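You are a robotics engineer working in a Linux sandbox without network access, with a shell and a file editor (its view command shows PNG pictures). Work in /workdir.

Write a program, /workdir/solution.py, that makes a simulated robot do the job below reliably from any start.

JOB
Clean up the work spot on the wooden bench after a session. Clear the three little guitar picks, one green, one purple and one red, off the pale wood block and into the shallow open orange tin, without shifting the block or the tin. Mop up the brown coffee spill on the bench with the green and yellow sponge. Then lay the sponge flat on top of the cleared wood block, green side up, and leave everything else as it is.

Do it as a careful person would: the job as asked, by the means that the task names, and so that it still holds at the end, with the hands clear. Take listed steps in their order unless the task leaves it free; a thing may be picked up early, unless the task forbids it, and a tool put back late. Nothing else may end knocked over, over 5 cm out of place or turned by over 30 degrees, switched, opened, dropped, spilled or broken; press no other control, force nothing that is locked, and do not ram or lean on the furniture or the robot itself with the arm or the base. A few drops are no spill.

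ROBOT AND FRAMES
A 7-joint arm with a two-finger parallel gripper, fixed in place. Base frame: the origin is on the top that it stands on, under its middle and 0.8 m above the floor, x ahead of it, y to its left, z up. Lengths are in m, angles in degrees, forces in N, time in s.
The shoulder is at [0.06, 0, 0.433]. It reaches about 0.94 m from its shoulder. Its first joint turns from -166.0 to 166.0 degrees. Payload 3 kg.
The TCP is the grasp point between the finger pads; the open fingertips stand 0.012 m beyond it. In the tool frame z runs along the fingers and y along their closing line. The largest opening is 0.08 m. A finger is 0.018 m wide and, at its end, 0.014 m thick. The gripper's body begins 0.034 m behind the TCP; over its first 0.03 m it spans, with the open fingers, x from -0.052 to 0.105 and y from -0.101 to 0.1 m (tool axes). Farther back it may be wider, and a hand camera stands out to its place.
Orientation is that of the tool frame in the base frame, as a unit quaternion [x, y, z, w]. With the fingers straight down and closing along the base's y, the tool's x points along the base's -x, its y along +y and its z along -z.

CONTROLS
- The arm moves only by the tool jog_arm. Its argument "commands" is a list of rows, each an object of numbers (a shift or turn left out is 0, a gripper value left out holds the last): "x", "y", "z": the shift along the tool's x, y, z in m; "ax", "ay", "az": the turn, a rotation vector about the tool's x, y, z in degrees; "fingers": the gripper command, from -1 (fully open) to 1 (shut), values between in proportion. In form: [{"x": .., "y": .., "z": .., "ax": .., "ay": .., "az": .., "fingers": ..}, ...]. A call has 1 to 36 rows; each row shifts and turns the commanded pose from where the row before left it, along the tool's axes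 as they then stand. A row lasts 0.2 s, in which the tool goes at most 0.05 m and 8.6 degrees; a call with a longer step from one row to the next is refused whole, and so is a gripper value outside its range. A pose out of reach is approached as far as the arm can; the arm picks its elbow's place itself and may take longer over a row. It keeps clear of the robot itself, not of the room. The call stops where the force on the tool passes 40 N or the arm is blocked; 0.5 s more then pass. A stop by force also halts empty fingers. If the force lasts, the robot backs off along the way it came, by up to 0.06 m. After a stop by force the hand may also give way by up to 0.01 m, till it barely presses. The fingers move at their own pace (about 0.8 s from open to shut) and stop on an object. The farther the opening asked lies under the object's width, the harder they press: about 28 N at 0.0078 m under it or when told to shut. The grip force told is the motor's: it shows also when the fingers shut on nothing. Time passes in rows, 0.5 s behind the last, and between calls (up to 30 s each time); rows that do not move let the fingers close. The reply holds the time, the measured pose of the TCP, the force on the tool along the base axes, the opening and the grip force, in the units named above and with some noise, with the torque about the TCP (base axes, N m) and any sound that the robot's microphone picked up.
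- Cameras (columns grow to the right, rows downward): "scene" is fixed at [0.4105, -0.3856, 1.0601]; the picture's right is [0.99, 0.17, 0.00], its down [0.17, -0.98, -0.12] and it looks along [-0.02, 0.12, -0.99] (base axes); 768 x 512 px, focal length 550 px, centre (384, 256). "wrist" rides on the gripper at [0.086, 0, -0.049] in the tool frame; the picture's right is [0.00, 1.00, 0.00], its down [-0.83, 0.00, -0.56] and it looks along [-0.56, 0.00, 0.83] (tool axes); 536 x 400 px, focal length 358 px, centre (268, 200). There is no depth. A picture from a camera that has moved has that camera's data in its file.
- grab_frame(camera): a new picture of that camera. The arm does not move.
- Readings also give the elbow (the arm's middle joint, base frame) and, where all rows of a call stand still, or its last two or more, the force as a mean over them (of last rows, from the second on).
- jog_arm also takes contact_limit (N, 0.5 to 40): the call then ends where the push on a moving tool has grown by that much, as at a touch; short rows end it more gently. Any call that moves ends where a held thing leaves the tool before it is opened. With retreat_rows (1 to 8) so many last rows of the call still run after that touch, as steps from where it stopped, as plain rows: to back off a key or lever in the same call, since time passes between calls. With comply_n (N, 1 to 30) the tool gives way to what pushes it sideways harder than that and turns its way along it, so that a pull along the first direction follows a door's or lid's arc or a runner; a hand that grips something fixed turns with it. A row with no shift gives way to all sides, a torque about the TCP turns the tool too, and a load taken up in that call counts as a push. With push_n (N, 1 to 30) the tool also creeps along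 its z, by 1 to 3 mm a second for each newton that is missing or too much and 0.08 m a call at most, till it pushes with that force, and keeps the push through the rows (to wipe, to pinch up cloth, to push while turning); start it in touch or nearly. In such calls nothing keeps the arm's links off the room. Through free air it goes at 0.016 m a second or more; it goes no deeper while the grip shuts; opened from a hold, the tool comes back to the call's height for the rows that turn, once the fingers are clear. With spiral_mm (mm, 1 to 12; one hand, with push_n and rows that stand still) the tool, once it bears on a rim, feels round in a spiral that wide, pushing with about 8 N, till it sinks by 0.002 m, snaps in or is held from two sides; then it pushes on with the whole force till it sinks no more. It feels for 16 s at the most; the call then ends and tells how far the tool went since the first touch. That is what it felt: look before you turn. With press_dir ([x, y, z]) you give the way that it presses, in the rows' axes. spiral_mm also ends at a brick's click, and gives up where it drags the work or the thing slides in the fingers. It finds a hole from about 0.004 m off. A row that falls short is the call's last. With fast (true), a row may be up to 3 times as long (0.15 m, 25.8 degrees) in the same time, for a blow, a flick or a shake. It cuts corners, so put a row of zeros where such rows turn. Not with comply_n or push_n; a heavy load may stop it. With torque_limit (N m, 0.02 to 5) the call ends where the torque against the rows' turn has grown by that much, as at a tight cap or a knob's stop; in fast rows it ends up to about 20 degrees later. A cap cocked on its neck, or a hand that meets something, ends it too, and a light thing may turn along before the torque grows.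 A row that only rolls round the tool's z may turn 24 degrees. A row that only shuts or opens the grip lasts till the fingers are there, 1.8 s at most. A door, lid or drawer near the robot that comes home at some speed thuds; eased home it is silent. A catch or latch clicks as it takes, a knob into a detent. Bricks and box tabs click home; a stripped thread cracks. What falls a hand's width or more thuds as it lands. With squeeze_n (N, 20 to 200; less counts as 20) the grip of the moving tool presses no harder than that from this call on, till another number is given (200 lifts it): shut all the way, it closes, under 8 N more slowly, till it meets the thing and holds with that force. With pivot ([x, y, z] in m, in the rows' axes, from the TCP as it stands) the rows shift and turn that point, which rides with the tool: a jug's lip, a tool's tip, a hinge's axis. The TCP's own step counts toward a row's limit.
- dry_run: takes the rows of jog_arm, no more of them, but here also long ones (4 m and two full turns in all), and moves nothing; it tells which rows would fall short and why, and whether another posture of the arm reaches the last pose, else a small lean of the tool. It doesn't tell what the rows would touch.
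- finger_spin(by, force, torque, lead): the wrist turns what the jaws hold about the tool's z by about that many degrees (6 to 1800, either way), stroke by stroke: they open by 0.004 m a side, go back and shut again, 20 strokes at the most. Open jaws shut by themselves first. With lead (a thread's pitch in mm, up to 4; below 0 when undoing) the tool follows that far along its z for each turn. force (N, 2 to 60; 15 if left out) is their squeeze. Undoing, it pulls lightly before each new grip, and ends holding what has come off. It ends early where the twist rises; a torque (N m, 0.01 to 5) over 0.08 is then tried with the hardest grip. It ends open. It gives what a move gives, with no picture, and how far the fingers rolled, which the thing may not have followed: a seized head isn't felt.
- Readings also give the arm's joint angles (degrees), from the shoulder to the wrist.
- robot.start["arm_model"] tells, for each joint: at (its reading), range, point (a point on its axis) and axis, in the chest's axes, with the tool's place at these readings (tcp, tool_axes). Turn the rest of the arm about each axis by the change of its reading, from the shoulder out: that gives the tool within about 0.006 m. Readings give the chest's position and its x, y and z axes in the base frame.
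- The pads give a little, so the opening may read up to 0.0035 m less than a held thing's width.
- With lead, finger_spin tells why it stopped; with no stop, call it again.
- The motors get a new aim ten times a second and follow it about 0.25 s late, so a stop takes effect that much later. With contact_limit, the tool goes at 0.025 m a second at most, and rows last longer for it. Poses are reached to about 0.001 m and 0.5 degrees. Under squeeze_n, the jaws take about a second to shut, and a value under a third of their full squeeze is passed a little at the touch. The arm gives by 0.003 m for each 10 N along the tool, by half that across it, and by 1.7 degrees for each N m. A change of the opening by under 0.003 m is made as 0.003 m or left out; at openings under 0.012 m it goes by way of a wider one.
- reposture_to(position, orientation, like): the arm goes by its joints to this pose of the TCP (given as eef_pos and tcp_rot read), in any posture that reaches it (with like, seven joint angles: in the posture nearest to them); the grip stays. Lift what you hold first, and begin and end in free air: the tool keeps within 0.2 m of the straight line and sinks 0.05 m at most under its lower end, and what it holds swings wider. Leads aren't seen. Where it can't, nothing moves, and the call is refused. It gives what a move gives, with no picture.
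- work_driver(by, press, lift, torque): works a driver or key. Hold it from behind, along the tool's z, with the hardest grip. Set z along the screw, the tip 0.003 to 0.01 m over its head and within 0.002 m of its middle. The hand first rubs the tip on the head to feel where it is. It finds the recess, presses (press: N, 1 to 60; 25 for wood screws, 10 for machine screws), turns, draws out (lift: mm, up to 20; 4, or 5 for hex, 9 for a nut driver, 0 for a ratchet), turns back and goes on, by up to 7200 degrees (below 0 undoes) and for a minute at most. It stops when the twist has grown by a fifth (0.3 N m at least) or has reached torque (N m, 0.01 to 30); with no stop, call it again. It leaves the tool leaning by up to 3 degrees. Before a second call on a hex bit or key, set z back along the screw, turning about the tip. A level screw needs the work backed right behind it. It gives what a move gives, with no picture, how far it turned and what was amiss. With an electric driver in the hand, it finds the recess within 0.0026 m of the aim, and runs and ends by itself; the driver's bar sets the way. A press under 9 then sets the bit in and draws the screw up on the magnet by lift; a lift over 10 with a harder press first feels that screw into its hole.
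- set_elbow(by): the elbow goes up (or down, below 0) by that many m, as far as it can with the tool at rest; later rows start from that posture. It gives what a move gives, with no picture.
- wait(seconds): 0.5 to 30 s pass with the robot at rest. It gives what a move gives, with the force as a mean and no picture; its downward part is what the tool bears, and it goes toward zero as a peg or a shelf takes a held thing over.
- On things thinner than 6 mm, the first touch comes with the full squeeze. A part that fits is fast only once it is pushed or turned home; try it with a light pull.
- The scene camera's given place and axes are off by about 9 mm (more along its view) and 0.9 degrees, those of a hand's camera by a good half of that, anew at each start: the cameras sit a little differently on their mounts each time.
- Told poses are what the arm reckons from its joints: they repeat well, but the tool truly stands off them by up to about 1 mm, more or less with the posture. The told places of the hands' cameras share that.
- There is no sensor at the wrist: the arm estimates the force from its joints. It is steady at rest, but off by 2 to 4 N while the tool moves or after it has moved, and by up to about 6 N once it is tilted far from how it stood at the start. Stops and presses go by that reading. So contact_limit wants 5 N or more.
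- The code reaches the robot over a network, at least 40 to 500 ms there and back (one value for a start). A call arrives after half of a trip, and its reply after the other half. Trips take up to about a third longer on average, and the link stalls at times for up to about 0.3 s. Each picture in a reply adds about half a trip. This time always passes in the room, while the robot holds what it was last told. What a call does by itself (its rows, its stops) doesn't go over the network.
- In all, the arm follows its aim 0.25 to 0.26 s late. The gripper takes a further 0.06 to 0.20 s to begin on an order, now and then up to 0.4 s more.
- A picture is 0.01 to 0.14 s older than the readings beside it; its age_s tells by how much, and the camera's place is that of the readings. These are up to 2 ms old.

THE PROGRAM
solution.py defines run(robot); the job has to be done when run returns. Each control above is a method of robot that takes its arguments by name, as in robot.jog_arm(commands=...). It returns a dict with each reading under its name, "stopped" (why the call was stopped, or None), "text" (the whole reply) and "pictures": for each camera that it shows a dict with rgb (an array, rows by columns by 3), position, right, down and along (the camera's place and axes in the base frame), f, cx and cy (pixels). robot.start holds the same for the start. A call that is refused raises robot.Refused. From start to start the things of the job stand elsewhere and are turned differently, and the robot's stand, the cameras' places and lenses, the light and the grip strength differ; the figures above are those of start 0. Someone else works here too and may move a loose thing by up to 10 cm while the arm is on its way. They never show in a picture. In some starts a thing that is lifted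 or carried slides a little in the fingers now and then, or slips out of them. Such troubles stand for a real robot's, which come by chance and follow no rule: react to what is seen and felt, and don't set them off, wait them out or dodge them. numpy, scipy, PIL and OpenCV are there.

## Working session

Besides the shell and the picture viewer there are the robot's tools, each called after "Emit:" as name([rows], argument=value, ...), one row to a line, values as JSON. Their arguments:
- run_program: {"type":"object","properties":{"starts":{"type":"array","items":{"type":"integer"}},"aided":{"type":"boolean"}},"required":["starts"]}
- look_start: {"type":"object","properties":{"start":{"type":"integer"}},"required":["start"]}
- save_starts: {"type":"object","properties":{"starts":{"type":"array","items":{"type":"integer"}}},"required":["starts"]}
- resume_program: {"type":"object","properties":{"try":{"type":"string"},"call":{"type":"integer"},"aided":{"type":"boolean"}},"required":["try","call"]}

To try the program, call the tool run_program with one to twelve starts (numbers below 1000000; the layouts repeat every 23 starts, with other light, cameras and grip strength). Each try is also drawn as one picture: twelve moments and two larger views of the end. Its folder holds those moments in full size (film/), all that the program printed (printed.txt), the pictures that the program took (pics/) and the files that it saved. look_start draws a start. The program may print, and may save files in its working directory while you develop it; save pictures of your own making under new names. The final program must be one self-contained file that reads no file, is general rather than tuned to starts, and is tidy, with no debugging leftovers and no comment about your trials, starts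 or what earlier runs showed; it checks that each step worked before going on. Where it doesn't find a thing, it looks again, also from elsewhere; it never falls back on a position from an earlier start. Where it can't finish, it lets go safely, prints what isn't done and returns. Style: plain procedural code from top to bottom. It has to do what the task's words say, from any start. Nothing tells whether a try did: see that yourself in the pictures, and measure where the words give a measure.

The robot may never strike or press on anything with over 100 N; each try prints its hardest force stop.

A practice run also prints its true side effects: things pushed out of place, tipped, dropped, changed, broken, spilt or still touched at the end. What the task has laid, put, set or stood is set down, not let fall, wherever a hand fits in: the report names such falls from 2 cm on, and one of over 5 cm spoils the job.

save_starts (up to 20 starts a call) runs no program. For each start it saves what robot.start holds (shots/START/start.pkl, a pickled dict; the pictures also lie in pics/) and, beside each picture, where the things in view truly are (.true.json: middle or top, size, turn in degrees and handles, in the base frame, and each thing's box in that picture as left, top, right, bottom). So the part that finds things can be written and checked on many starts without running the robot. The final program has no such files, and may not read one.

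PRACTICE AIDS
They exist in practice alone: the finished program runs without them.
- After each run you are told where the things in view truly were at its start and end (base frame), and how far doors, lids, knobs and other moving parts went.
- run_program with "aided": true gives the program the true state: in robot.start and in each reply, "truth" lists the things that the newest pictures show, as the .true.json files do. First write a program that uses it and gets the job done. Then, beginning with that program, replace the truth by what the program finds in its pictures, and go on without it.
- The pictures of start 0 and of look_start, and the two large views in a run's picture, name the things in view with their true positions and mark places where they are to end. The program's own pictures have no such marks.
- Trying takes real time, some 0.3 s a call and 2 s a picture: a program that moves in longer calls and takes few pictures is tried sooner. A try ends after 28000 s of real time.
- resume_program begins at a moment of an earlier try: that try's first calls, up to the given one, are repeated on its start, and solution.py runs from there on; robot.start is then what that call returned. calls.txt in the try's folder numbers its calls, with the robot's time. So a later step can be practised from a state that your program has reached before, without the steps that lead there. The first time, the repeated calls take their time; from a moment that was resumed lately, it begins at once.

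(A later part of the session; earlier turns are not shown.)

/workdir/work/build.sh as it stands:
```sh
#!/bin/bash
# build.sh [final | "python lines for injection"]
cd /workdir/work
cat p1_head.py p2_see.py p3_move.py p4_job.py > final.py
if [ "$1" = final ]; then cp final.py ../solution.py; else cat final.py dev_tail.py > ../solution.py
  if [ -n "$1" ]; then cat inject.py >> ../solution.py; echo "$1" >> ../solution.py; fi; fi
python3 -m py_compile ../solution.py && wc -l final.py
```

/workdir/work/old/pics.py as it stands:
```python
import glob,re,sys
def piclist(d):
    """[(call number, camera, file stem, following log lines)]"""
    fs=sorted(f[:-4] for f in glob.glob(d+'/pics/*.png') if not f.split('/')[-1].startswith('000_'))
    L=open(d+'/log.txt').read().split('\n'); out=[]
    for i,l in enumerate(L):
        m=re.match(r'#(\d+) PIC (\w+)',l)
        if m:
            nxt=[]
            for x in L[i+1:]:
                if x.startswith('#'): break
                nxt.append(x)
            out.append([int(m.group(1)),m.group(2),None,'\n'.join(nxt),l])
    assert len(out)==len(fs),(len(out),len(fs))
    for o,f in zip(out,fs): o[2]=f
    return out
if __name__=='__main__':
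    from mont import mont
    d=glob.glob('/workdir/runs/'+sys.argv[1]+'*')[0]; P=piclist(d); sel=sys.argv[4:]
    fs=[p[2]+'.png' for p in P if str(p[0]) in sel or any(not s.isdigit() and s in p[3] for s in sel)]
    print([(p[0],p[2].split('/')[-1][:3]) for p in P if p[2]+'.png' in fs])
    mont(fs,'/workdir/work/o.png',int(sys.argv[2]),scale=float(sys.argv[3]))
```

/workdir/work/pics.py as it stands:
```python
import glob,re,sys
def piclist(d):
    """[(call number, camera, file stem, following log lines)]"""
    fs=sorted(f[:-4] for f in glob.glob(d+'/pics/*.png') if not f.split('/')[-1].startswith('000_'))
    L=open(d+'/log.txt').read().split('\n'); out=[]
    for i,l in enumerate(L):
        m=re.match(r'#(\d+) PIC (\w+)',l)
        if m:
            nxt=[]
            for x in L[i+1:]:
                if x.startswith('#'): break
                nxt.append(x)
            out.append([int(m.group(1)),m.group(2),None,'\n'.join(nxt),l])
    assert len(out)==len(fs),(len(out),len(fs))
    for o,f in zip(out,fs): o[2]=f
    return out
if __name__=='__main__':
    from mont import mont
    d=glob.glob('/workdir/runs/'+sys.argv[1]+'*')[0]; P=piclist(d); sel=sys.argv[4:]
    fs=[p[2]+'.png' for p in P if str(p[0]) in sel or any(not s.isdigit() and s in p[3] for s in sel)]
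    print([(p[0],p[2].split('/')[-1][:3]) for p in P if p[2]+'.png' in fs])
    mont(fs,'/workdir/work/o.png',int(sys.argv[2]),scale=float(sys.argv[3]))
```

```bash
cd /workdir/work; sed -n 1,340p p4_job.py
```

```text
# ---------------------------------------------------------------- the block and the cameras

def pick_clusters(view):
    """Groups of differently coloured, pick-like patches that could share the block, best first."""
    picks = [pick for pick in see_picks(view, rough=True) if 0.2 < distance(pick["xy"], SHOULDER) < 0.9]
    clusters = []
    for pick in picks:
        near = [other for other in picks[::-1] if distance(other["xy"], pick["xy"]) < 0.085]
        members = list({other["colour"]: other for other in near}.values())
        clusters.append({"xy": np.mean([member["xy"] for member in members], 0), "picks": members,
                         "score": sum(2 - member["misfit"] for member in members)})
    clusters.sort(key=lambda cluster: -cluster["score"])
    return [cluster for index, cluster in enumerate(clusters) if cluster["score"] > 2.3
            and all(distance(cluster["xy"], other["xy"]) > 0.08 for other in clusters[:index])]


def match_picks(picks, others):
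    """For each pick the same one among the others, or None; the two views may be a little off."""
    best, best_score = [None] * len(picks), 0.0
    for pick, other in itertools.product(picks, others):
        shift, matches, score = other["xy"] - pick["xy"], [], 0.0
        for one in picks:
            match = min(others, key=lambda near: distance(near["xy"], one["xy"] + shift))
            same = (distance(match["xy"], one["xy"] + shift) < 0.007
                    and abs(wrap(match["yaw"] - one["yaw"])) < 12)
            matches.append(match if same else None)
            score += same * (1 + 0.5 * (match["colour"] == one["colour"]))
        if score > best_score and np.linalg.norm(shift) < 0.03:
            best, best_score = matches, score
    return best


def fit_mount(views, sightings):
    """The shift and turn of the hand's camera at which all views agree on the picks' places."""
    spread, level = np.array([0.005] * 3 + [0.009] * 3), BLOCK[2] + PICK_THICKNESS / 2
    tracks = list(zip(*(match_picks(max(sightings, key=len), picks) for picks in sightings)))

    def misses(mount):
        result = [[]]
        for track in tracks:
            places = np.array([to_plane(remount(view, mount), pick["pixel"], level)
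                               for view, pick in zip(views, track) if pick is not None])
            if len(places) > 2:
                result.append((places - places.mean(0)).ravel() / 0.0003)
        return np.concatenate(result)

    def softened(mount):
        errors = misses(mount)
        return np.concatenate([mount / spread, errors / (1 + errors ** 2) ** 0.25])

    mount = least_squares(softened, np.zeros(6), x_scale=spread).x
    agreeing = np.abs(misses(mount)) < 2.5
    return mount if agreeing.sum() >= 8 and agreeing.mean() > 0.7 else None


def picks_on_block_level(view):
    return [pick for pick in see_picks(view)
            if pick["on_wood"] and BLOCK[2] / 2 < pick["z"] < BLOCK[2] + 0.025]


def survey_block(job, xy):
    """Look at the picks from four sides, to set the hand's camera right and find the block."""
    views, sightings = [], []
    for twist, height in ((180, 0.16), (95, 0.12), (190, 0.075), (275, 0.12)):
        views.append(look_at(job, xy, BLOCK[2], height, twists=[twist]))
        sightings.append(picks_on_block_level(views[-1]))
        if not sightings[0]:
            return None
        if len(sightings[-1]) >= len(sightings[0]):
            xy = np.mean([pick["xy"] for pick in sightings[-1]], 0)
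    mount = fit_mount(views, sightings)
    if mount is None:
        return None
    views = [remount(view, mount) for view in views]
    seen = [dict(pick, xy=to_plane(view, pick["pixel"], BLOCK[2]))
            for view, sighting in zip(views, sightings) for pick in sighting]
    picks = [pick for pick in seen
             if sum(distance(pick["xy"], other["xy"]) < 0.004 for other in seen) > 1]

    def under_picks(middles, yaw):
        return np.all([outside(dict(pick, yaw=yaw), BLOCK, middles) < 0 for pick in picks], 0)

    guess = {"xy": np.mean([pick["xy"] for pick in picks], 0), "yaw": 0.0, "z": 0.0}
    block = fit_block(views, guess, 0.075, 90, under_picks)
    if block["score"] < CLEAR_EDGES:
        return None
    job.update(mount=mount, block=block, along_bench=block["yaw"])
    return views, picks


def survey(job):
    """Find the block by the picks on it, and the other things roughly."""
    start = job["robot"].start
    start_view = scene_view(job, start["pictures"]["scene"], start)
    job["scene_middle"] = to_plane(start_view, start_view["centre"], 0.0)
    result = None
    for view in itertools.chain([start_view], far_views(job, None)):
        for cluster in pick_clusters(view)[:2]:
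            swing_to(job, heading(cluster["xy"] - SHOULDER[:2]), distance(cluster["xy"], SHOULDER))
            result = survey_block(job, cluster["xy"])
            if result is not None:
                break
        if result is not None:
            break
    else:
        raise Unfinished("the picks weren't found")
    views, picks = result
    shifts = [pick["xy"] - glimpse["xy"] for pick in picks for glimpse in cluster["picks"]
              if pick["colour"] == glimpse["colour"]]
    if "arm" in view and shifts and np.linalg.norm(np.median(shifts, 0)) < 0.05:
        job["scene_shift"] = at_height(np.median(shifts, 0), 0.0)
    job["calibrated"] = True
    start_view = scene_view(job, start["pictures"]["scene"], start)
    for view in [start_view, *views]:
        note_free_space(job, view)
    for view in (start_view, look(job, "scene")):
        for name, see in (("tin", see_tin), ("sponge", see_sponge), ("spill", see_spill)):
            thing = see(view)
            if thing is not None and job[name] is None:
                job[name] = dict(thing, z=0.0)


def find_block(job):
    """Find the cleared block anew by its edges; tells whether it was seen well."""
    block = job["block"]
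    for _ in range(3):
        aim, across = block["xy"], block["yaw"] + 90 - heading(block["xy"] - SHOULDER[:2])
        # Crosswise in the picture, all of it fits into the strip that a held sponge leaves free.
        twists = sorted((across + np.array([0, 180]) - 45) % 360 + 45,
                        key=lambda twist: abs(twist - to_polar(job["pose"])[3]))
        slant = 32.0 if job["held"] is None else 15.5
        views = [look_at(job, aim, BLOCK[2], 0.18, twists=[twist], slant=slant) for twist in twists]
        block = fit_block(views, block, 0.11, 45)
        if distance(block["xy"], aim) < 0.015 and block["score"] > CLEAR_EDGES:
            job["block"] = block
            return True
    return False


# ---------------------------------------------------------------- the picks

def loose_picks(job, view, rough=False):
    """The picks outside the tin that the view shows, each on the block or on the bench."""
    picks = []
    for pick in see_picks(view, rough):
        on_block = to_plane(view, pick["pixel"], BLOCK[2] + PICK_THICKNESS / 2)
        on_bench = to_plane(view, pick["pixel"], PICK_THICKNESS / 2)
        if pick["z"] > BLOCK[2] / 2 and outside(job["block"], BLOCK, on_block) < 0.004:
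            picks.append(dict(pick, xy=on_block, z=BLOCK[2]))
        elif (pick["on_wood"] or is_in_spill(job, on_bench)) and not is_in_tin(job, view, pick):
            if rough or abs(pick["z"]) < BLOCK[2] / 2:
                picks.append(dict(pick, xy=on_bench, z=0.0))
    return picks


def is_in_spill(job, xy):
    return job["spill"] is not None and distance(xy, job["spill"]["xy"]) < job["spill"]["length"]


def is_in_tin(job, view, pick):
    return outside(job["tin"], TIN, to_plane(view, pick["pixel"], TIN_FLOOR)) < 0


def tin_shows_all_picks(job):
    """Look for the picks' colours in the tin, from several sides since they may glare."""
    tin = find(job, "tin", see_tin)
    views = (look_at(job, tin["xy"], 0.0, 0.12, twists=[twist]) for twist in (100, 190, 280))
    return any(colours_in_tin(view, tin) == set(PICK_COLOURS)
               for view in itertools.chain([tin["view"]], views))


def search_picks(job):
    """Look for picks that have got astray: near the block and the tin first, then farther off."""
    find_block(job)
    block, tin = job["block"]["xy"], job["tin"]["xy"]
    spots = (block, tin) if job["left_at"] is None else (job["left_at"], block, tin)
    near_views = (look_at(job, spot, 0.0, 0.2, twists=[twist])
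                  for twist in (180, 275, 95, 360) for spot in spots)
    checked = []
    for view in itertools.chain(near_views, far_views(job, None)):
        for glimpse in loose_picks(job, view, rough=True):
            xy = glimpse["xy"]
            tries = sum(distance(xy, old) < 0.03 for old in checked)
            if glimpse["misfit"] < 1.2 and distance(xy, block) < 0.45 and tries < 2:
                checked.append(xy)
                picks = loose_picks(job, look_at(job, xy, glimpse["z"], 0.13))
                if picks:
                    return picks
    return []


def pinch_across(pick, yaw, offset):
    """The pose with this yaw at which the fingers would meet the pick, and its width there."""
    frame = {"xy": pick["xy"], "yaw": yaw}
    along, across = in_frame(frame, from_frame(pick, PICK_OUTLINE)).T
    touching = (across < across.min() + 0.0006, across > across.max() - 0.0006)
    middle = (np.mean([along[side].mean() for side in touching]) + offset,
              (across.min() + across.max()) / 2)
    return make_poses(from_frame(frame, middle), pick["z"] + FINGERTIP, yaw), np.ptp(across)


def rate_pinches(job, poses, on_bench):
    fingers = np.vstack([finger_points(0.032), finger_roots(0.032)])
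    if not on_bench:
        return rate_poses(job, poses, fingers, ("block",), lift=0.006) / 2
    # With the fingertips on the bench, the gripper's body only just clears the block.
    roomy, tight = (rate_poses(job, poses, fingers, lift=0.006, margin=margin) / 2
                    for margin in (0.005, 0.001))
    hidden = outside(job["block"], BLOCK, poses[:, :2] + 0.04 * towards(poses[:, 3])) < 0.01
    return np.minimum(roomy, tight + 2) + 6 * hidden


def plan_pinch(job, pick, picks):
    """The best way to take a pick by its edges: the pose, the pick's width there, and a cost."""
    on_bench = pick["z"] == 0
    neighbours = [from_frame(other, PICK_OUTLINE) for other in picks
                  if distance(other["xy"], pick["xy"]) > 0.006 and other["z"] == pick["z"]]
    if on_bench:
        neighbours += [corners(job["block"], BLOCK, 0.002), corners(job["tin"], TIN, 0.002)]
    failed = [yaw for xy, yaw in job["failed"] if distance(xy, pick["xy"]) < 0.012]
    options = []
    for yaw, offset in grid(pick["yaw"] + np.arange(1, 360, 2.0),
                            (0.0, -0.004, 0.004) if on_bench else (0.0,)):
        pose, width = pinch_across(pick, yaw, offset)
        tips = place_points(pose[None], finger_points(width + 0.007))[0]
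        room = min((outside_outline(other, tips).min() for other in neighbours), default=1.0)
        # Parallel to one of its long flanks a pick sits firmest.
        skew = abs(wrap(yaw + 90 - pick["yaw"], 180))
        cost = np.interp(skew, (0, 23, 34, 60, 72, 90), (1.0, 0, 2.5, 4, 2.5, 2))
        cost += np.interp(room, (-0.01, 0, 0.002, 0.005), (30, 8, 2, 0)) + abs(offset) / 0.002
        cost += sum(1.5 * (abs(wrap(yaw - old, period)) < 12)
                    for old in failed for period in (180, 360))
        if not on_bench:
            overhang = outside(job["block"], BLOCK, tips).reshape(2, -1).min(1).max()
            cost += np.interp(overhang, (-0.005, 0.002), (0, 1.5))
        options.append((pose, width, cost))
    poses, widths, costs = map(np.array, zip(*options))
    costs += turning_cost(job, poses) + pick["misfit"] + rate_pinches(job, poses, on_bench)
    best = np.argmin(costs)
    return poses[best], widths[best], costs[best]


def hover_over_pick(job, picks):
    """Bring the hand over the pick that is easiest to take; gives it as seen from there, or None."""
    pick = min(picks, key=lambda pick: plan_pinch(job, pick, picks)[2])
    for looks in range(5):
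        pose, width, cost = plan_pinch(job, pick, picks)
        if np.isinf(cost):
            raise Unfinished("the fingers can't get at a pick")
        hover = above(job, pose, 0.05)
        turn = abs(wrap(hover[3] - job["pose"][3]))
        if looks and distance(hover, job["pose"]) < 0.008 and turn < 10:
            return dict(pick, pinch=pose, width=width)
        travel(job, hover)
        picks = loose_picks(job, look(job))
        if not picks:
            break
        seen = min(picks, key=lambda other: distance(other["xy"], pick["xy"]))
        misread = (distance(seen["xy"], pick["xy"]) < 0.005 and seen["misfit"] > pick["misfit"]
                   and abs(wrap(seen["yaw"] - pick["yaw"])) > 12)
        pick = pick if misread else seen
    job["failed"].append((pick["xy"], pose[3]))
    return None


def take_pick(job, pick):
    """Pinch the pick by its edges, with the fingertips on what it lies on, and lift it."""
    pose, width = pick["pinch"], pick["width"]
    set_opening(job, width + 0.007)
    move(job, [raised(pose, 0.007)], step=0.015)
    touched = touch_down(job, raised(pose, 0.006), pose[2] - 0.005, 0.001)
    if touched and job["pose"][2] > pose[2] + 0.0008:
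        touched = touch_down(job, raised(pose, job["pose"][2] - pose[2]), pose[2] - 0.005, 0.001)
    if touched and is_at(job, pose, 0.003):
        # A hard squeeze would make the pick jump out, so the fingers stop just under its width.
        set_opening(job, (width if width > 0.026 else PICK_NARROWEST) - 0.0034)
        if job["reading"]["gripper_force"] < 5 and width > 0.026:
            set_opening(job, PICK_NARROWEST - 0.0034)
    if is_gripping(job):
        outline = at_height(from_frame(pick, PICK_OUTLINE), pick["z"])
        job["held"] = {"points": (outline - pose[:3]) @ tool_axes(pose), "from": pose}
    else:
        set_opening(job, width + 0.007)
    rise(job, 0.03)
    if job["held"] is None:
        job["failed"].append((pick["xy"], pose[3]))


def plan_release(job):
    """Where to let go of the held pick: low in the tin, and beside the others if it can be."""
    tin = job["tin"]
    parts = np.vstack([job["held"]["points"], finger_points(job["opening"] + 0.011)])
    for falls, pitches, rolls in (PLAIN_RELEASES, CRAMPED_RELEASES):
        along, across, fall, turn, pitch, roll = grid(
            np.linspace(-0.028, 0.028, 9), np.linspace(-0.021, 0.021, 7), falls,
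            np.arange(0, 360, 15), pitches, rolls).T
        places = from_frame(tin, np.column_stack([along, across]))
        poses = make_poses(places, 0.0, tin["yaw"] + turn, pitch, roll)
        placed = place_points(poses, parts)
        poses[:, 2] = TIN_FLOOR + fall - placed[..., 2].min(1)
        # The pick has to be within the walls, and so have the fingers where they pass the rim.
        bound = placed[..., 2] + poses[:, 2:3] < TIN[2] + 0.004
        bound[:, :len(PICK_OUTLINE)] = True
        room = np.where(bound, -outside(tin, TIN, placed), 1).min(1) - TIN_WALL
        costs = np.abs(pitch) / 12 + np.abs(roll) / 8 + fall / 0.005 + turning_cost(job, poses)
        costs += np.interp(room, (0.002, 0.007), (2, 0))
        costs += np.interp(distance(poses, tin["xy"]), (0, 0.025), (0.5, 0))
        for spot in job["delivered"]:
            costs += np.interp(distance(poses, tin["xy"] + spot), (0.005, 0.03), (2.5, 0))
        fitting = np.flatnonzero(room > 0.002)
        for index in np.array_split(fitting[np.argsort(costs[fitting])], 8):
            totals = costs[index] + rate_poses(job, poses[index], parts, ("tin",), lift=0.025)
            if np.isfinite(totals).any():
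                return poses[index[np.argmin(totals)]]
    raise Unfinished("the hand can't get into the tin")


def put_pick(job):
    """Set the held pick down in the tin, and see that the tin has stayed under it."""
    for _ in range(4):
        if job["held"] is None:
            return
        tin = find(job, "tin", see_tin)
        if job["held"] is None:
            return
        pose = plan_release(job)
        travel(job, raised(pose, 0.06))
        seen = see_tin(look(job))
        if seen is not None and distance(seen["xy"], tin["xy"]) > 0.012:
            job["tin"] = seen
            continue
        move(job, [raised(pose, 0.025)])
        touch_down(job, raised(pose, 0.024), pose[2], 0.005)
        released = job["held"] is not None and is_at(job, pose, 0.006)
        if released:
            set_opening(job, job["opening"] + 0.011)
        rise(job, 0.025)
        rise(job, 0.035)
```

```bash
cd /workdir/work; sed -n 341,660p p4_job.py; cat dev_tail.py; cat inject.py
```

```text
        if released:
            set_opening(job, OPEN)
            tin = find(job, "tin", see_tin)
            if outside(tin, TIN, pose) < 0 and not lies_beside_tin(job):
                job["delivered"].append(pose[:2] - tin["xy"])
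            return
    raise Unfinished("the pick can't be set down in the tin")


def lies_beside_tin(job):
    return any(pick["z"] == 0 and outside(job["tin"], TIN, pick["xy"]) < 0.03
               for pick in loose_picks(job, job["tin"]["view"]))


def clear_picks(job):
    """Take the picks to the tin one by one; tells whether all are known to be in it."""
    find(job, "tin", see_tin)
    for _ in range(16):
        picks = loose_picks(job, look_at(job, job["block"]["xy"], BLOCK[2], 0.12))
        if not picks and (len(job["delivered"]) >= len(PICK_COLOURS) or tin_shows_all_picks(job)):
            return True
        picks = picks or search_picks(job)
        if not picks:
            return False
        pick = hover_over_pick(job, picks)
        if pick is not None:
            take_pick(job, pick)
            put_pick(job)
        if job["opening"] < OPEN:
            set_opening(job, OPEN)
    raise Unfinished("a pick won't stay in the fingers")


# ---------------------------------------------------------------- the sponge

def sponge_points(sponge, pose):
    """The sponge in the axes of a tool that holds it at this pose."""
    points = box_points(*((-side / 2, side / 2) for side in SPONGE[:2]), (0, SPONGE[2]), spacing=0.015)
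    points = np.column_stack([from_frame(sponge, points[:, :2]), sponge["z"] + points[:, 2]])
    return (points - pose[:3]) @ tool_axes(pose)


def held_sponge_points(pitch):
    """The same for a sponge that is held at its middle, with this pitch."""
    sponge = {"xy": np.zeros(2), "yaw": 0.0, "z": 0.0}
    return sponge_points(sponge, make_poses(sponge["xy"], SPONGE_HOLD, 0.0, pitch))


def plan_grasp(job, sponge, pitch_costs):
    """The best pose to hold a sponge across its width, with one of these pitches, and its cost."""
    turns, pitches = grid((0, 180), list(pitch_costs)).T
    poses = make_poses(sponge["xy"], sponge["z"] + SPONGE_HOLD, sponge["yaw"] + turns, pitches)
    costs = rate_poses(job, poses, finger_points(OPEN), ("sponge",)) + turning_cost(job, poses)
    costs += [pitch_costs[pitch] for pitch in pitches]
    return poses[np.argmin(costs)], costs.min()


def plan_shift(job, pitch_costs):
    """Two poses between which the sponge, held by an end, is carried to where it can be grasped."""
    sponge = job["sponge"]
    offset, skew, turn, pitch, roll = grid(np.linspace(-0.036, 0.036, 13), (0, -10, 10, -20, 20), (0, 180),
                                           (0, -15, 15, 25, 35), (0, -8, 8, -14, 14)).T
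    starts = make_poses(sponge["xy"] + offset[:, None] * towards(sponge["yaw"]),
                        sponge["z"] + SPONGE_HOLD + np.abs(roll) * 0.0003,
                        sponge["yaw"] + turn + skew, pitch, roll)
    costs = np.abs(offset) / 0.02 + np.abs(skew) / 8 + np.abs(pitch) / 25 + np.abs(roll) / 8
    costs += turning_cost(job, starts) + rate_poses(job, starts, finger_points(OPEN), ("sponge",))
    # Both pads have to bear on the sponge, and the gripper's body has to stay off it.
    costs[np.abs(offset) + SPONGE[1] / 2 * np.tan(np.radians(np.abs(skew))) > 0.041] = np.inf
    starts = starts[np.argsort(costs)[:np.isfinite(costs).sum()]]
    starts = np.array([start for start in starts if sponge_points(sponge, start)[:, 2].min() > -0.033])
    # The way towards any of these places stays on the bench.
    aims = [job[name]["xy"] for name in ("block", "tin", "spill")]
    aims += [(one + other) / 2 for one, other in itertools.combinations(aims, 2)]
    for start in starts[:6]:
        parts = np.vstack([sponge_points(sponge, start), finger_points(OPEN)])
        ends, costs = [], []
        for aim, length in itertools.product(aims, (0.03, 0.05, 0.07, 0.09, 0.12)):
            shift = towards(heading(aim - sponge["xy"])) * length
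            way = np.linspace(start, shifted(start, shift), 7)[1:]
            grasps = [plan_grasp(job, dict(sponge, xy=sponge["xy"] + shift * part), pitch_costs)[1]
                      for part in (1 - 0.015 / length, 1)]
            ends.append(way[-1])
            costs.append(min(max(grasps), 12) + length / 0.05
                         + rate_poses(job, way, parts, ("sponge",)).max())
        if np.isfinite(min(costs)):
            return start, ends[int(np.argmin(costs))]
    raise Unfinished("the hand can't get at the sponge")


def grasp_sponge(job, pose):
    """Close the fingers on the sponge, if a look from above shows it still in its place."""
    sponge = job["sponge"]
    travel(job, raised(pose, 0.07))
    seen = see_sponge(look(job))
    if (seen is None or distance(seen["xy"], sponge["xy"]) > 0.007
            or abs(wrap(seen["yaw"] - sponge["yaw"], 180)) > 7):
        job["sponge"] = seen or sponge
        return
    move(job, [raised(pose, 0.035)], step=0.02)
    touch_down(job, raised(pose, 0.034), pose[2], 0.005)
    if is_at(job, pose, 0.004):
        set_opening(job, SPONGE_SQUEEZED)
    if is_gripping(job):
        job["held"], job["sponge"] = {"points": sponge_points(sponge, pose), "from": pose}, None
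    else:
        set_opening(job, OPEN)
        rise(job, 0.04)


def shift_sponge(job, pitch_costs):
    start, end = plan_shift(job, pitch_costs)
    sponge = job["sponge"]
    grasp_sponge(job, start)
    if job["held"] is not None:
        move(job, [raised(start, 0.008), raised(end, 0.008), end], step=0.008)
        set_opening(job, OPEN)
        job["sponge"] = dict(sponge, xy=sponge["xy"] + end[:2] - start[:2])
        rise(job, 0.05)


def take_sponge(job, pitch_costs):
    """Grasp the sponge and lift it, first shifting it if the hand can't get at its middle."""
    for _ in range(8):
        pose, cost = plan_grasp(job, find(job, "sponge", see_sponge), pitch_costs)
        if np.isinf(cost):
            shift_sponge(job, pitch_costs)
            continue
        grasp_sponge(job, pose)
        if job["held"] is not None:
            rise(job, 0.035)
            if not lost_sponge(job):
                return
    raise Unfinished("the sponge can't be grasped")


def lost_sponge(job):
    """Whether the hand is empty; a sponge that has slipped out is to be looked for where it did."""
    if job["held"] is None and job["sponge"] is None and job["opening"] < OPEN:
        job["sponge"] = {"xy": job["left_at"], "yaw": job["pose"][3], "z": 0.0}
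        rise(job, 0.05)
        set_opening(job, OPEN)
    return job["held"] is None


def set_sponge_down(job, pose):
    """Lower the sponge to the pose and let go if it comes to rest there; tells whether it did."""
    travel(job, raised(pose, 0.03))
    if lost_sponge(job):
        return False
    level = pose[2] - SPONGE_HOLD
    touched = touch_down(job, raised(pose, 0.029), level + FINGERTIP - 0.003, 0.004)
    rests = touched and is_at(job, pose, 0.018)
    if rests:
        set_opening(job, OPEN)
        job["sponge"] = {"xy": pose[:2], "yaw": pose[3], "z": level}
    rise(job, 0.04)
    return rests


def put_sponge_aside(job):
    """Set the sponge down where it was used for wiping, if it is still in hand."""
    if not lost_sponge(job):
        rest = job["rest"]
        set_sponge_down(job, make_poses(rest, SPONGE_HOLD, rest[3], job["held"]["from"][4]))


def on_block(job):
    return dict(job["block"], z=BLOCK[2])


# ---------------------------------------------------------------- the spill

def plan_wipe(job, stain, pitch):
    """A loop of poses that rubs the sponge over all of the stain's points, and its cost."""
    parts = np.vstack([held_sponge_points(pitch), finger_points(SPONGE_SQUEEZED)])
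    middle = (stain.min(0) + stain.max(0)) / 2
    shifts = grid(*[np.linspace(-0.024, 0.024, 5)] * 2)
    shifts = shifts[np.argsort(np.linalg.norm(shifts, axis=1), kind="stable")]
    spokes, parts_of_way = towards(np.arange(0, 360, 30)), np.linspace(0, 1, 6)
    level, best, best_cost = SPONGE_HOLD - 0.004, None, np.inf
    for yaw in np.arange(0, 360, 15):
        poses = make_poses(middle + shifts, level, yaw, pitch)
        free = np.isfinite(rate_poses(job, poses, parts, ("sponge",)))
        if not free.any():
            continue
        home, frame = middle + shifts[np.argmax(free)], {"xy": middle, "yaw": yaw}
        local = in_frame(frame, stain)
        rim = local[(local @ spokes.T).argmax(0)]
        ends = from_frame(frame, rim - np.clip(rim, (-0.028, -0.016), (0.028, 0.016)) + 0.008 * spokes)
        rays = home + (ends - home)[:, None] * parts_of_way[:, None]
        poses = make_poses(rays.reshape(-1, 2), level, yaw, pitch)
        costs = rate_poses(job, poses, parts, ("sponge",), 0.0).reshape(rays.shape[:2])
        last = np.cumprod(np.isfinite(costs), 1).sum(1) - 1
        loop = rays[np.arange(len(rays)), last]
        rubs = sum(outside({"xy": place, "yaw": yaw}, SPONGE, stain) < -0.006 for place in loop)
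        path = make_poses(np.vstack([home, loop]), level, yaw, pitch)
        cost = 150 * np.mean(1 - np.minimum(rubs, 3) / 3) + costs[np.arange(len(rays)), last].mean() / 2
        cost += turning_cost(job, path[0]) / 2
        if cost < best_cost:
            best, best_cost = path, cost
    return best, best_cost


def wipe(job, path):
    """Press the sponge on the bench and rub it round the loop; tells whether it stayed in hand."""
    home, loop = path[0], list(path[1:])
    down = (np.array([0, 0, -1]) @ tool_axes(home)).tolist()
    travel(job, raised(home, 0.035))
    if job["held"] is not None:
        touch_down(job, raised(home, 0.034), FINGERTIP + 0.004, 0.004)
    for _ in range(3):
        if job["held"] is not None:
            poses = [raised(pose, job["pose"][2] - pose[2]) for pose in loop * 2 + [home]]
            follow(job, poses, step=0.014, push_n=5, press_dir=down)
    rise(job, 0.035)
    return job["held"] is not None


def stain_is_left(job):
    """Look at the spill's place, twice as the sponge hides much of each view."""
    spill = job["spill"]
    views = [look_at(job, spill["xy"], 0.0, 0.17, slant=slant) for slant in (9.0, 20.0)]
    return sum(see_stain(view, spill) for view in views) > 0.00005


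def pitches_for_block(job):
    """The pitches with which a sponge can be laid on the block, and their costs."""
    return {pitch: abs(pitch) / 12 for pitch in SPONGE_PITCHES
            if np.isfinite(plan_grasp(job, on_block(job), {pitch: 0})[1])}


def mop_spill(job):
    """Wipe till the spill's place looks clean; tells whether it does."""
    outline = find(job, "spill", see_spill)["outline"]
    points = box_points(*zip(outline.min(0), outline.max(0)), spacing=0.004)
    points = points[outside_outline(outline, points) < 0.002]
    for _ in range(4):
        if lost_sponge(job):
            costs = {pitch: cost + plan_wipe(job, points, pitch)[1]
                     for pitch, cost in pitches_for_block(job).items()}
            least = min(costs.values(), default=np.inf)
            if np.isinf(least):
                raise Unfinished("the sponge can't be brought to the spill")
            take_sponge(job, {pitch: cost for pitch, cost in costs.items() if cost < least + 3})
        path, _ = plan_wipe(job, points, job["held"]["from"][4])
        if path is None:
            raise Unfinished("the sponge can't be brought to the spill")
        job["rest"] = path[0]
        if wipe(job, path) and not stain_is_left(job):
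            return True
        # The sponge works its way up in the fingers, so each wipe gets a new grasp.
        put_sponge_aside(job)
    return False


# ---------------------------------------------------------------- the sponge on the block

def lies_on_block(job, sponge):
    along, across = np.abs(in_frame(job["block"], sponge["xy"]))
    askew = abs(wrap(sponge["yaw"] - job["block"]["yaw"], 180))
    return sponge["z"] > BLOCK[2] / 2 and along < 0.025 and across < 0.008 and askew < 12


def lay_sponge(job):
    for _ in range(7):
        if lost_sponge(job):
            sponge = find(job, "sponge", see_sponge)
            if lies_on_block(job, sponge):
                return True
            found = sponge["z"] < BLOCK[2] / 2 and find_block(job)
            take_sponge(job, pitches_for_block(job))
            found = found or find_block(job)
        else:
            found = find_block(job)
        if lost_sponge(job):
            continue
        pose, cost = plan_grasp(job, on_block(job), {job["held"]["from"][4]: 0})
        if not (found and np.isfinite(cost) and set_sponge_down(job, pose)):
            put_sponge_aside(job)
    raise Unfinished("the sponge doesn't stay on the block")


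# ---------------------------------------------------------------- the job

def let_go(job):
    """Put back whatever is held, and raise the hand."""
    if job["held"] is not None:
        pose = job["held"]["from"]
        travel(job, raised(pose, 0.03))
        if touch_down(job, raised(pose, 0.029), pose[2] - 0.004, 0.004) or is_at(job, pose, 0.004):
            set_opening(job, min(OPEN, job["opening"] + 0.04))
    for height in (0.06, 0.2):
        if job["pose"][2] < height:
            rise(job, height - job["pose"][2])


def run(robot):
    job = {"robot": robot, "opening": OPEN, "held": None, "left_at": None,
           "calibrated": False, "mount": np.zeros(6), "scene_shift": np.zeros(3),
           "heights": np.full(MAP_COUNT[0] * MAP_COUNT[1], MAP_LEVELS[-1]), "along_bench": None,
           "block": None, "tin": None, "sponge": None, "spill": None,
           "delivered": [], "failed": []}
    take_reading(job, robot.start)
    steps = {"putting all picks into the tin": clear_picks, "mopping up the spill": mop_spill,
             "laying the sponge on the block": lay_sponge}
    undone = list(steps)
    try:
        survey(job)
        for name, step in steps.items():
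            if step(job):
                undone.remove(name)
    except (Unfinished, robot.Refused) as trouble:
        print(f"Stopped, as {trouble}.")
    try:
        let_go(job)
    except (Unfinished, robot.Refused) as trouble:
        print(f"The hand couldn't be drawn back, as {trouble}.")
    print("Not done, or not seen to be: " + "; ".join(undone) + "." if undone else "All done.")


# ---- dev only
import time as _t, json as _j, pickle as _pk, traceback as _tb
_L=open('log.txt','w'); _T0=_t.process_time()
def _s(v,d=0):
        if 'robot' in v: return 'job'
        if 'light' in v: return 'view'
        return '{'+','.join('%s:%s'%(k,_s(x,d+1)) for k,x in v.items() if k not in('view','outline','border','tint','pixel','points','picks','whole','area'))+'}'
    if isinstance(v,np.ndarray): return str(np.round(v,4).tolist()).replace(' ','') if v.size<8 else 'arr%s'%(v.shape,)
    if isinstance(v,(list,tuple)): return '['+','.join(_s(x,d+1) for x in v[:5])+']'
    if isinstance(v,(float,np.floating)): return '%.4g'%v
    if callable(v): return v.__name__
    return str(v)
def _log(*a): _L.write(' '.join(map(str,a))+'\n'); _L.flush()
def _wrap(n):
    f=globals()[n]
    def g(*a,**k):
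        t=_t.process_time()
        if n in _ENTER: _log('>>',n)
        r=f(*a,**k)
        _log('  =',n,_s([x for x in a if not(isinstance(x,dict) and('robot' in x or 'light' in x))]) if n in _ARGS else '','->',_s(r),'(%.1fs)'%(_t.process_time()-t)); return r
    g.__name__=n; globals()[n]=g
_ENTER='survey clear_picks take_pick put_pick mop_spill take_sponge shift_sponge grasp_sponge hover_over_pick tin_shows_all_picks wipe lay_sponge find_block search_picks let_go set_sponge_down'.split()
_ARGS='plan_grasp plan_wipe'.split()
for _n in _ENTER+'plan_wipe plan_release plan_shift fit_mount fit_block see_tin see_sponge see_spill see_stain loose_picks picks_on_block_level pick_clusters'.split(): _wrap(_n)
_pp=plan_pinch
def plan_pinch(job,pick,picks):
    r=_pp(job,pick,picks); _log('  = pinch',pick['colour'],_s(r),'skew %.0f'%abs(wrap(r[0][3]+90-pick['yaw'],180))); return r
_pg=plan_grasp
def plan_grasp(job,s,pc):
    r=_pg(job,s,pc)
    if s is job['sponge']: _log('  = grasp',_s(pc),_s(r))
    return r
class _R:
    def __init__(s,r): s._r=r; s.start=r.start; s.Refused=r.Refused; s.n=0
    def __getattr__(s,n):
        f=getattr(s._r,n)
        def g(**k):
            try: r=f(**k)
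            except s.Refused as e: _log('REFUSED',n,str(e)[:200]); raise
            s.n+=1
            if n=='grab_frame':
                _log('#%d'%s.n,'PIC',k['camera'],[(t['name'][:6],t['centre'],t.get('yaw')) for t in r.get('truth',[]) if t['name'] in('guitar pick','sponge','orange pick tin','wood block')]); return r
            ax=Rotation.from_quat(r['tcp_rot']).as_matrix()
            _log('#%d'%s.n,n[:4],k.get('camera') or len(k.get('commands',[])),''.join(' '+x[:4] for x in k if x not in('commands','camera','position','orientation','like')),'t%.1f'%r['time'],r['eef_pos'],'y%.0f p%.0f'%(heading(ax[:,1])+90,np.degrees(np.arcsin(ax[2,0]))),'F',r['force'],'op',r['opening'],'g',r['gripper_force'],'q',[round(x) for x in r['joint angles']],(r['stopped'] or '')[:70], 'SHORT' if 'short' in r['text'] else '', [l for l in r['text'].split('\n') if not l.startswith(('time','eef_pos','tcp_rot','force','ft_t','opening','gripper_f','joint','elbow','chest','stop'))] or '')
            return r
        return g
_run=run; _JOB={}
_tr=take_reading
def take_reading(job,r):
    _JOB['job']=job; return _tr(job,r)
def run(robot):
    try: _run(_R(robot))
    except Exception: _log(_tb.format_exc()); print(_tb.format_exc()[-600:])
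    j=_JOB['job']; print('t',j['reading']['time'],'cpu %.0f'%(_t.process_time()-_T0))
    _pk.dump({k:({a:b for a,b in v.items() if a!='view'} if isinstance(v,dict) else v) for k,v in j.items() if k not in('robot','reading')},open('job.pkl','wb'))


# ---- dev only: drops and wrong beliefs, to exercise the recovery
_rng=np.random.default_rng(); _S={'held':None,'left':None,'pick':0,'sponge':0}
_get=_R.__getattr__
def _ga(s,n):
    g=_get(s,n)
    def h(**k):
        job=_JOB.get('job')
        if job and n!='grab_frame' and job['held'] is not None:
            kind='sponge' if len(job['held']['points'])>20 else 'pick'
            if job['held'] is not _S['held']:
                _S['held']=job['held']; _S['left']=int(_rng.integers(*WHEN[kind])) if _S[kind]<DROPS[kind] else None
            if _S['left'] is not None:
                _S['left']-=1
                if _S['left']<=0 and job['pose'][2]>.04:
                    _S['left']=None; _S[kind]+=1; _log('INJECT drop',kind,_s(job['pose']))
                    f=lambda o:[{'fingers':float(1-2*o/OPEN)}]
                    s._r.jog_arm(commands=f(min(OPEN,job['opening']+(.012 if kind=='pick' else .04)))); s._r.jog_arm(commands=f(job['opening']))
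        return g(**k)
    return h
_R.__getattr__=_ga
def _fool(name,what,nth=1):
    f=globals()[name]; c=[0]
    def g(job,*a,**k):
        c[0]+=1
        if c[0]==nth and job[what] is not None:
            d=towards(_rng.uniform(0,360))*_rng.uniform(.05,.1); job[what]=dict(job[what],xy=job[what]['xy']+d,yaw=job[what]['yaw']+_rng.uniform(-20,20)); _log('INJECT fool',what,_s(d))
        return f(job,*a,**k)
    globals()[name]=g
```

```bash
cd /workdir/work; cat spills.py | head -50; cat summ.py; python3 spills.py 018 021; ls /workdir/runs
```

```text
import sys,pickle,json,glob
exec(open('final.py').read())
from PIL import Image
def loadview(stem,mount):
    j=json.load(open(stem+'.json')); j['rgb']=np.array(Image.open(stem+'.png').convert('RGB')); return remount(make_view(j),mount),j['rgb']
from pics import piclist
tiles=[]
for d in sorted(sum((glob.glob('../runs/%s*'%a) for a in sys.argv[1:]),[])):
    job=pickle.load(open(d+'/job.pkl','rb')); P=piclist(d); row=[]
    sel=[p for p in P if 'see_spill  -> {' in p[3] and p[1]=='wrist'][-1:]
    i=[k for k,p in enumerate(P) if 'see_stain' in p[3]]
    if not i: continue
    sel+=[P[i[-1]-1],P[i[-1]]]
    for p in sel:
        v,rgb=loadview(p[2],job['mount']); im=top_down(v,rgb,{'xy':job['spill']['xy'],'yaw':0},0,.07,.001)
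        im=np.uint8(np.clip(im*130/np.median(im[im>0]),0,255))[...,::-1].copy(); row.append(im)
    cv2.putText(row[0],d[8:].replace('start',''),(2,12),0,.45,(0,255,255)); tiles.append(np.hstack(row+[row[0][:,:6]*0]))
while len(tiles)%3: tiles.append(tiles[0]*0)
cv2.imwrite('o.png',np.vstack([np.hstack(tiles[i:i+3]) for i in range(0,len(tiles),3)]))
import sys,re,glob,pickle,ast
import numpy as np
for d in sorted(sum((glob.glob('../runs/%s*'%a) for a in sys.argv[1:]),[])):
    try: L=open(d+'/log.txt').read().split('\n')
    except Exception: continue
    ev=[]; picks=[]; tin=None; sp=None; first={}; last={}; n=0; wz=[]; fmax=0
    for l in L:
        m=re.match(r'#(\d+)',l)
        if m: n=int(m.group(1))
        if l.startswith('>> '):
            k=l[3:]; c={'take_pick':'P','hover_over_pick':'h','shift_sponge':'SHIFT','grasp_sponge':'G','wipe':'W','find_block':'B','set_sponge_down':'D','search_picks':'SEARCH','tin_shows_all_picks':'COUNT'}.get(k)
            if c: ev.append(c)
        if l.startswith('INJECT'): ev.append('!%s-%s@%d'%(*l.split()[1:3],n))
        if 'REFUSED' in l: ev.append('REF@%d'%n)
        if 'held thing left' in l: ev.append(('slip' if float(re.search(r' g ([\d.]+)',l).group(1))<2 else 'shift')+'@%d'%n)
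        if 'SHORT' in l: ev.append('SHORT@%d'%n)
        if 'blocked' in l: ev.append('BLOCKED@%d'%n)
        if 'Traceback' in l: ev.append('CRASH')
        if '= fit_b' in l: ev.append('(%.1f)'%float(re.search(r'score:([-\d.]+)',l).group(1)))
        if '= see_stain' in l:
            a=float(l.split('->')[1].split()[0])
            if a: ev.append('st%.0f'%(a*1e6))
        if re.search(r'= see_(tin|sponge|spill)  -> None',l) and any(e=='h' for e in ev): ev.append('no'+l.split()[1][4:7]+'@%d'%n)
        if ' push' in l: wz.append(float(re.search(r'\[[^\]]*, ([-\d.]+)\]',l).group(1)))
        if ' PIC ' in l:
            T=ast.literal_eval(l[l.index('['):])
            g=[c for name,c,yaw in T if name=='guitar']
            if len(g)==3: picks=g
            for name,c,yaw in T:
                if name=='orange': tin=(c,yaw)
                if name=='sponge': sp=c
                first.setdefault(name,c)
                if name in('wood b','orange'):
                    if name in last and np.hypot(*(np.array(c[:2])-last[name]))>.0045: ev.append('MOVED-%s%.0fmm@%d'%(name[:2],1000*np.hypot(*(np.array(c[:2])-last[name])),n))
                    last[name]=np.array(c[:2])
        m=re.search(r"\['(.*)'\]$",l)
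        if m and not m.group(1).startswith('mean force') and 'PIC' not in l: ev.append('<%s>@%d'%(m.group(1)[:50],n))
    if picks and tin:
        a=np.radians(tin[1] or 0); R=np.array([[np.cos(a),-np.sin(a)],[np.sin(a),np.cos(a)]])
        ev.append('| in tin:%d'%sum(np.hypot(*(np.array(p[:2])-tin[0][:2]))<.045 and p[2]<.012 for p in picks))
        ev.append('bl%.0f tin%.0f'%tuple(1000*np.hypot(*(np.array(first[k][:2])-last[k])) for k in('wood b','orange')))
        ev.append('sp%.0f z%.3f'%(1000*np.hypot(*(np.array(sp[:2])-last['wood b'])),sp[2]))
    print(d[8:],' '.join(ev),'wz%.3f'%min(wz) if wz else '')
003_start8
004_start8
005_start8
006_start0
006_start1
006_start10
006_start12
006_start14
006_start16
006_start18
006_start19
006_start22
006_start5
007_start22
007_start8
008_start8
009_start8
010_start8
011_start8
012_start0
012_start10
012_start12
012_start18
012_start22
012_start5
013_start18
014_start18
015_start10
015_start18
015_start22
015_start5
016_start12
016_start15
016_start17
016_start18
016_start2
016_start7
017_start47
017_start49
017_start50
017_start52
017_start55
017_start57
018_start46
018_start54
018_start59
018_start60
018_start62
018_start65
018_start66
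018_start67
019_start24
019_start26
019_start29
019_start36
019_start60
020_start36
020_start50
021_start100
021_start101
021_start102
021_start103
021_start104
021_start105
021_start106
021_start26
021_start36
021_start60
```

View /workdir/work/o.png

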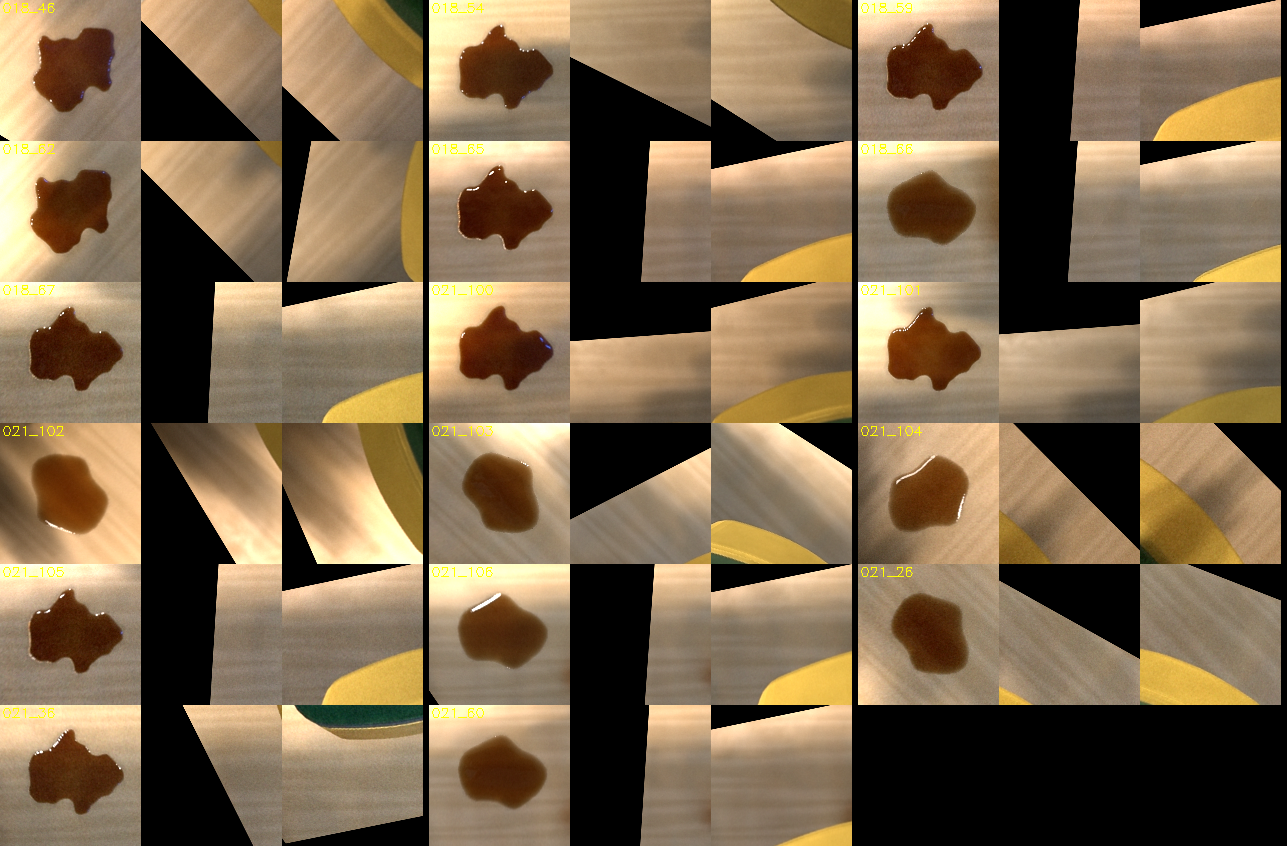

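```bash
cd /workdir/work; ./build.sh; awk 'length>100{print FILENAME":"FNR": "$0}' p1_head.py p2_see.py p3_move.py p4_job.py; python3 -m pyflakes final.py 2>&1 | head; python3 - <<'E'
import re,ast
s=open('final.py').read(); t=ast.parse(s)
names=[n.name for n in t.body if isinstance(n,(ast.FunctionDef,ast.ClassDef))]
for n in t.body:
    if isinstance(n,ast.Assign):
        for x in ast.walk(n.targets[0]):
            if isinstance(x,ast.Name): names.append(x.id)
for n in names:
    c=len(re.findall(r'\b%s\b'%n,s))
    if c<2: print('unused',n)
keys=set(re.findall(r'"(\w+)"',s))
for k in sorted(keys):
    if len(re.findall(r'"%s"|\b%s='%(k,k),s))<2: print('key once',k)
E
```

```text
1544 final.py
p2_see.py:187:     return min((fit for fit in fits if fit["misfit"] < 3), key=lambda fit: fit["misfit"], default=None)
p2_see.py:255:     nearest = ndimage.distance_transform_edt(labels == 0, return_distances=False, return_indices=True)
p2_see.py:257:     means = np.stack([ndimage.mean(tint[..., c], labels, np.arange(labels.max() + 1)) for c in (0, 1)], 1)
p2_see.py:264:             grown[rows[near < own], columns[near < own]] = other[rows[near < own], columns[near < own]]
p2_see.py:310:             border = max(cv2.findContours(fine, cv2.RETR_EXTERNAL, cv2.CHAIN_APPROX_NONE)[0], key=len)
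p2_see.py:311:             pixels = (border[::max(1, len(border) // 120), 0] - 1.5) / 4 + (box[1].start, box[0].start)
p2_see.py:316:             ring = at_height(middle_of(points) + 0.026 * towards(np.arange(0, 360, 15)), BLOCK[2] / 2)
p2_see.py:353:     stack = np.dstack([view["tint"] * 1.5, view["light"], ndimage.binary_erosion(wood, iterations=3)])
p2_see.py:379:     """The pose within reach and turn of the guess at which the views best show the block's edges."""
p2_see.py:385:             results = [edge_scores(view, frame, reach + BLOCK[0] / 2 + 0.008, step) for view in views]
p3_move.py:5: # lifts that side, so that the fingers point towards it, and roll leans them along their closing line.
p3_move.py:112:     one = box_points((-0.009, 0.009), (opening / 2, opening / 2 + 0.014), (0.0, FINGERTIP), spacing=0.007)
p3_move.py:349:     joints = [at_height(SHOULDER, STAND[2]), SHOULDER, reading["elbow"], tcp + (0, 0, WRIST_BACK), tcp + (0, 0, 0.05)]
p3_move.py:360:     view = wrist_view(job, picture) if camera == "wrist" else scene_view(job, picture, job["reading"])
p3_move.py:381:     costs = np.minimum(((ahead - slant) / 8) ** 2 + (aside / 20) ** 2, 25) + turning_cost(job, poses)
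p4_job.py:7:     picks = [pick for pick in see_picks(view, rough=True) if 0.2 < distance(pick["xy"], SHOULDER) < 0.9]
p4_job.py:246:     """Bring the hand over the pick that is easiest to take; gives it as seen from there, or None."""
p4_job.py:378:     points = box_points(*((-side / 2, side / 2) for side in SPONGE[:2]), (0, SPONGE[2]), spacing=0.015)
p4_job.py:401:     offset, skew, turn, pitch, roll = grid(np.linspace(-0.036, 0.036, 13), (0, -10, 10, -20, 20), (0, 180),
p4_job.py:411:     starts = np.array([start for start in starts if sponge_points(sponge, start)[:, 2].min() > -0.033])
p4_job.py:530:         ends = from_frame(frame, rim - np.clip(rim, (-0.028, -0.016), (0.028, 0.016)) + 0.008 * spokes)
p4_job.py:538:         cost = 150 * np.mean(1 - np.minimum(rubs, 3) / 3) + costs[np.arange(len(rays)), last].mean() / 2
python3.13: No module named pyflakes
key once along
key once ax
key once ay
key once az
key once cauchy
key once cx
key once cy
key once down
key once elbow
key once fingers
key once m00
key once m01
key once m10
key once rgb
key once right
key once soft_l1
key once stable
key once stand
key once tcp_rot
key once whole
key once x
key once y
```

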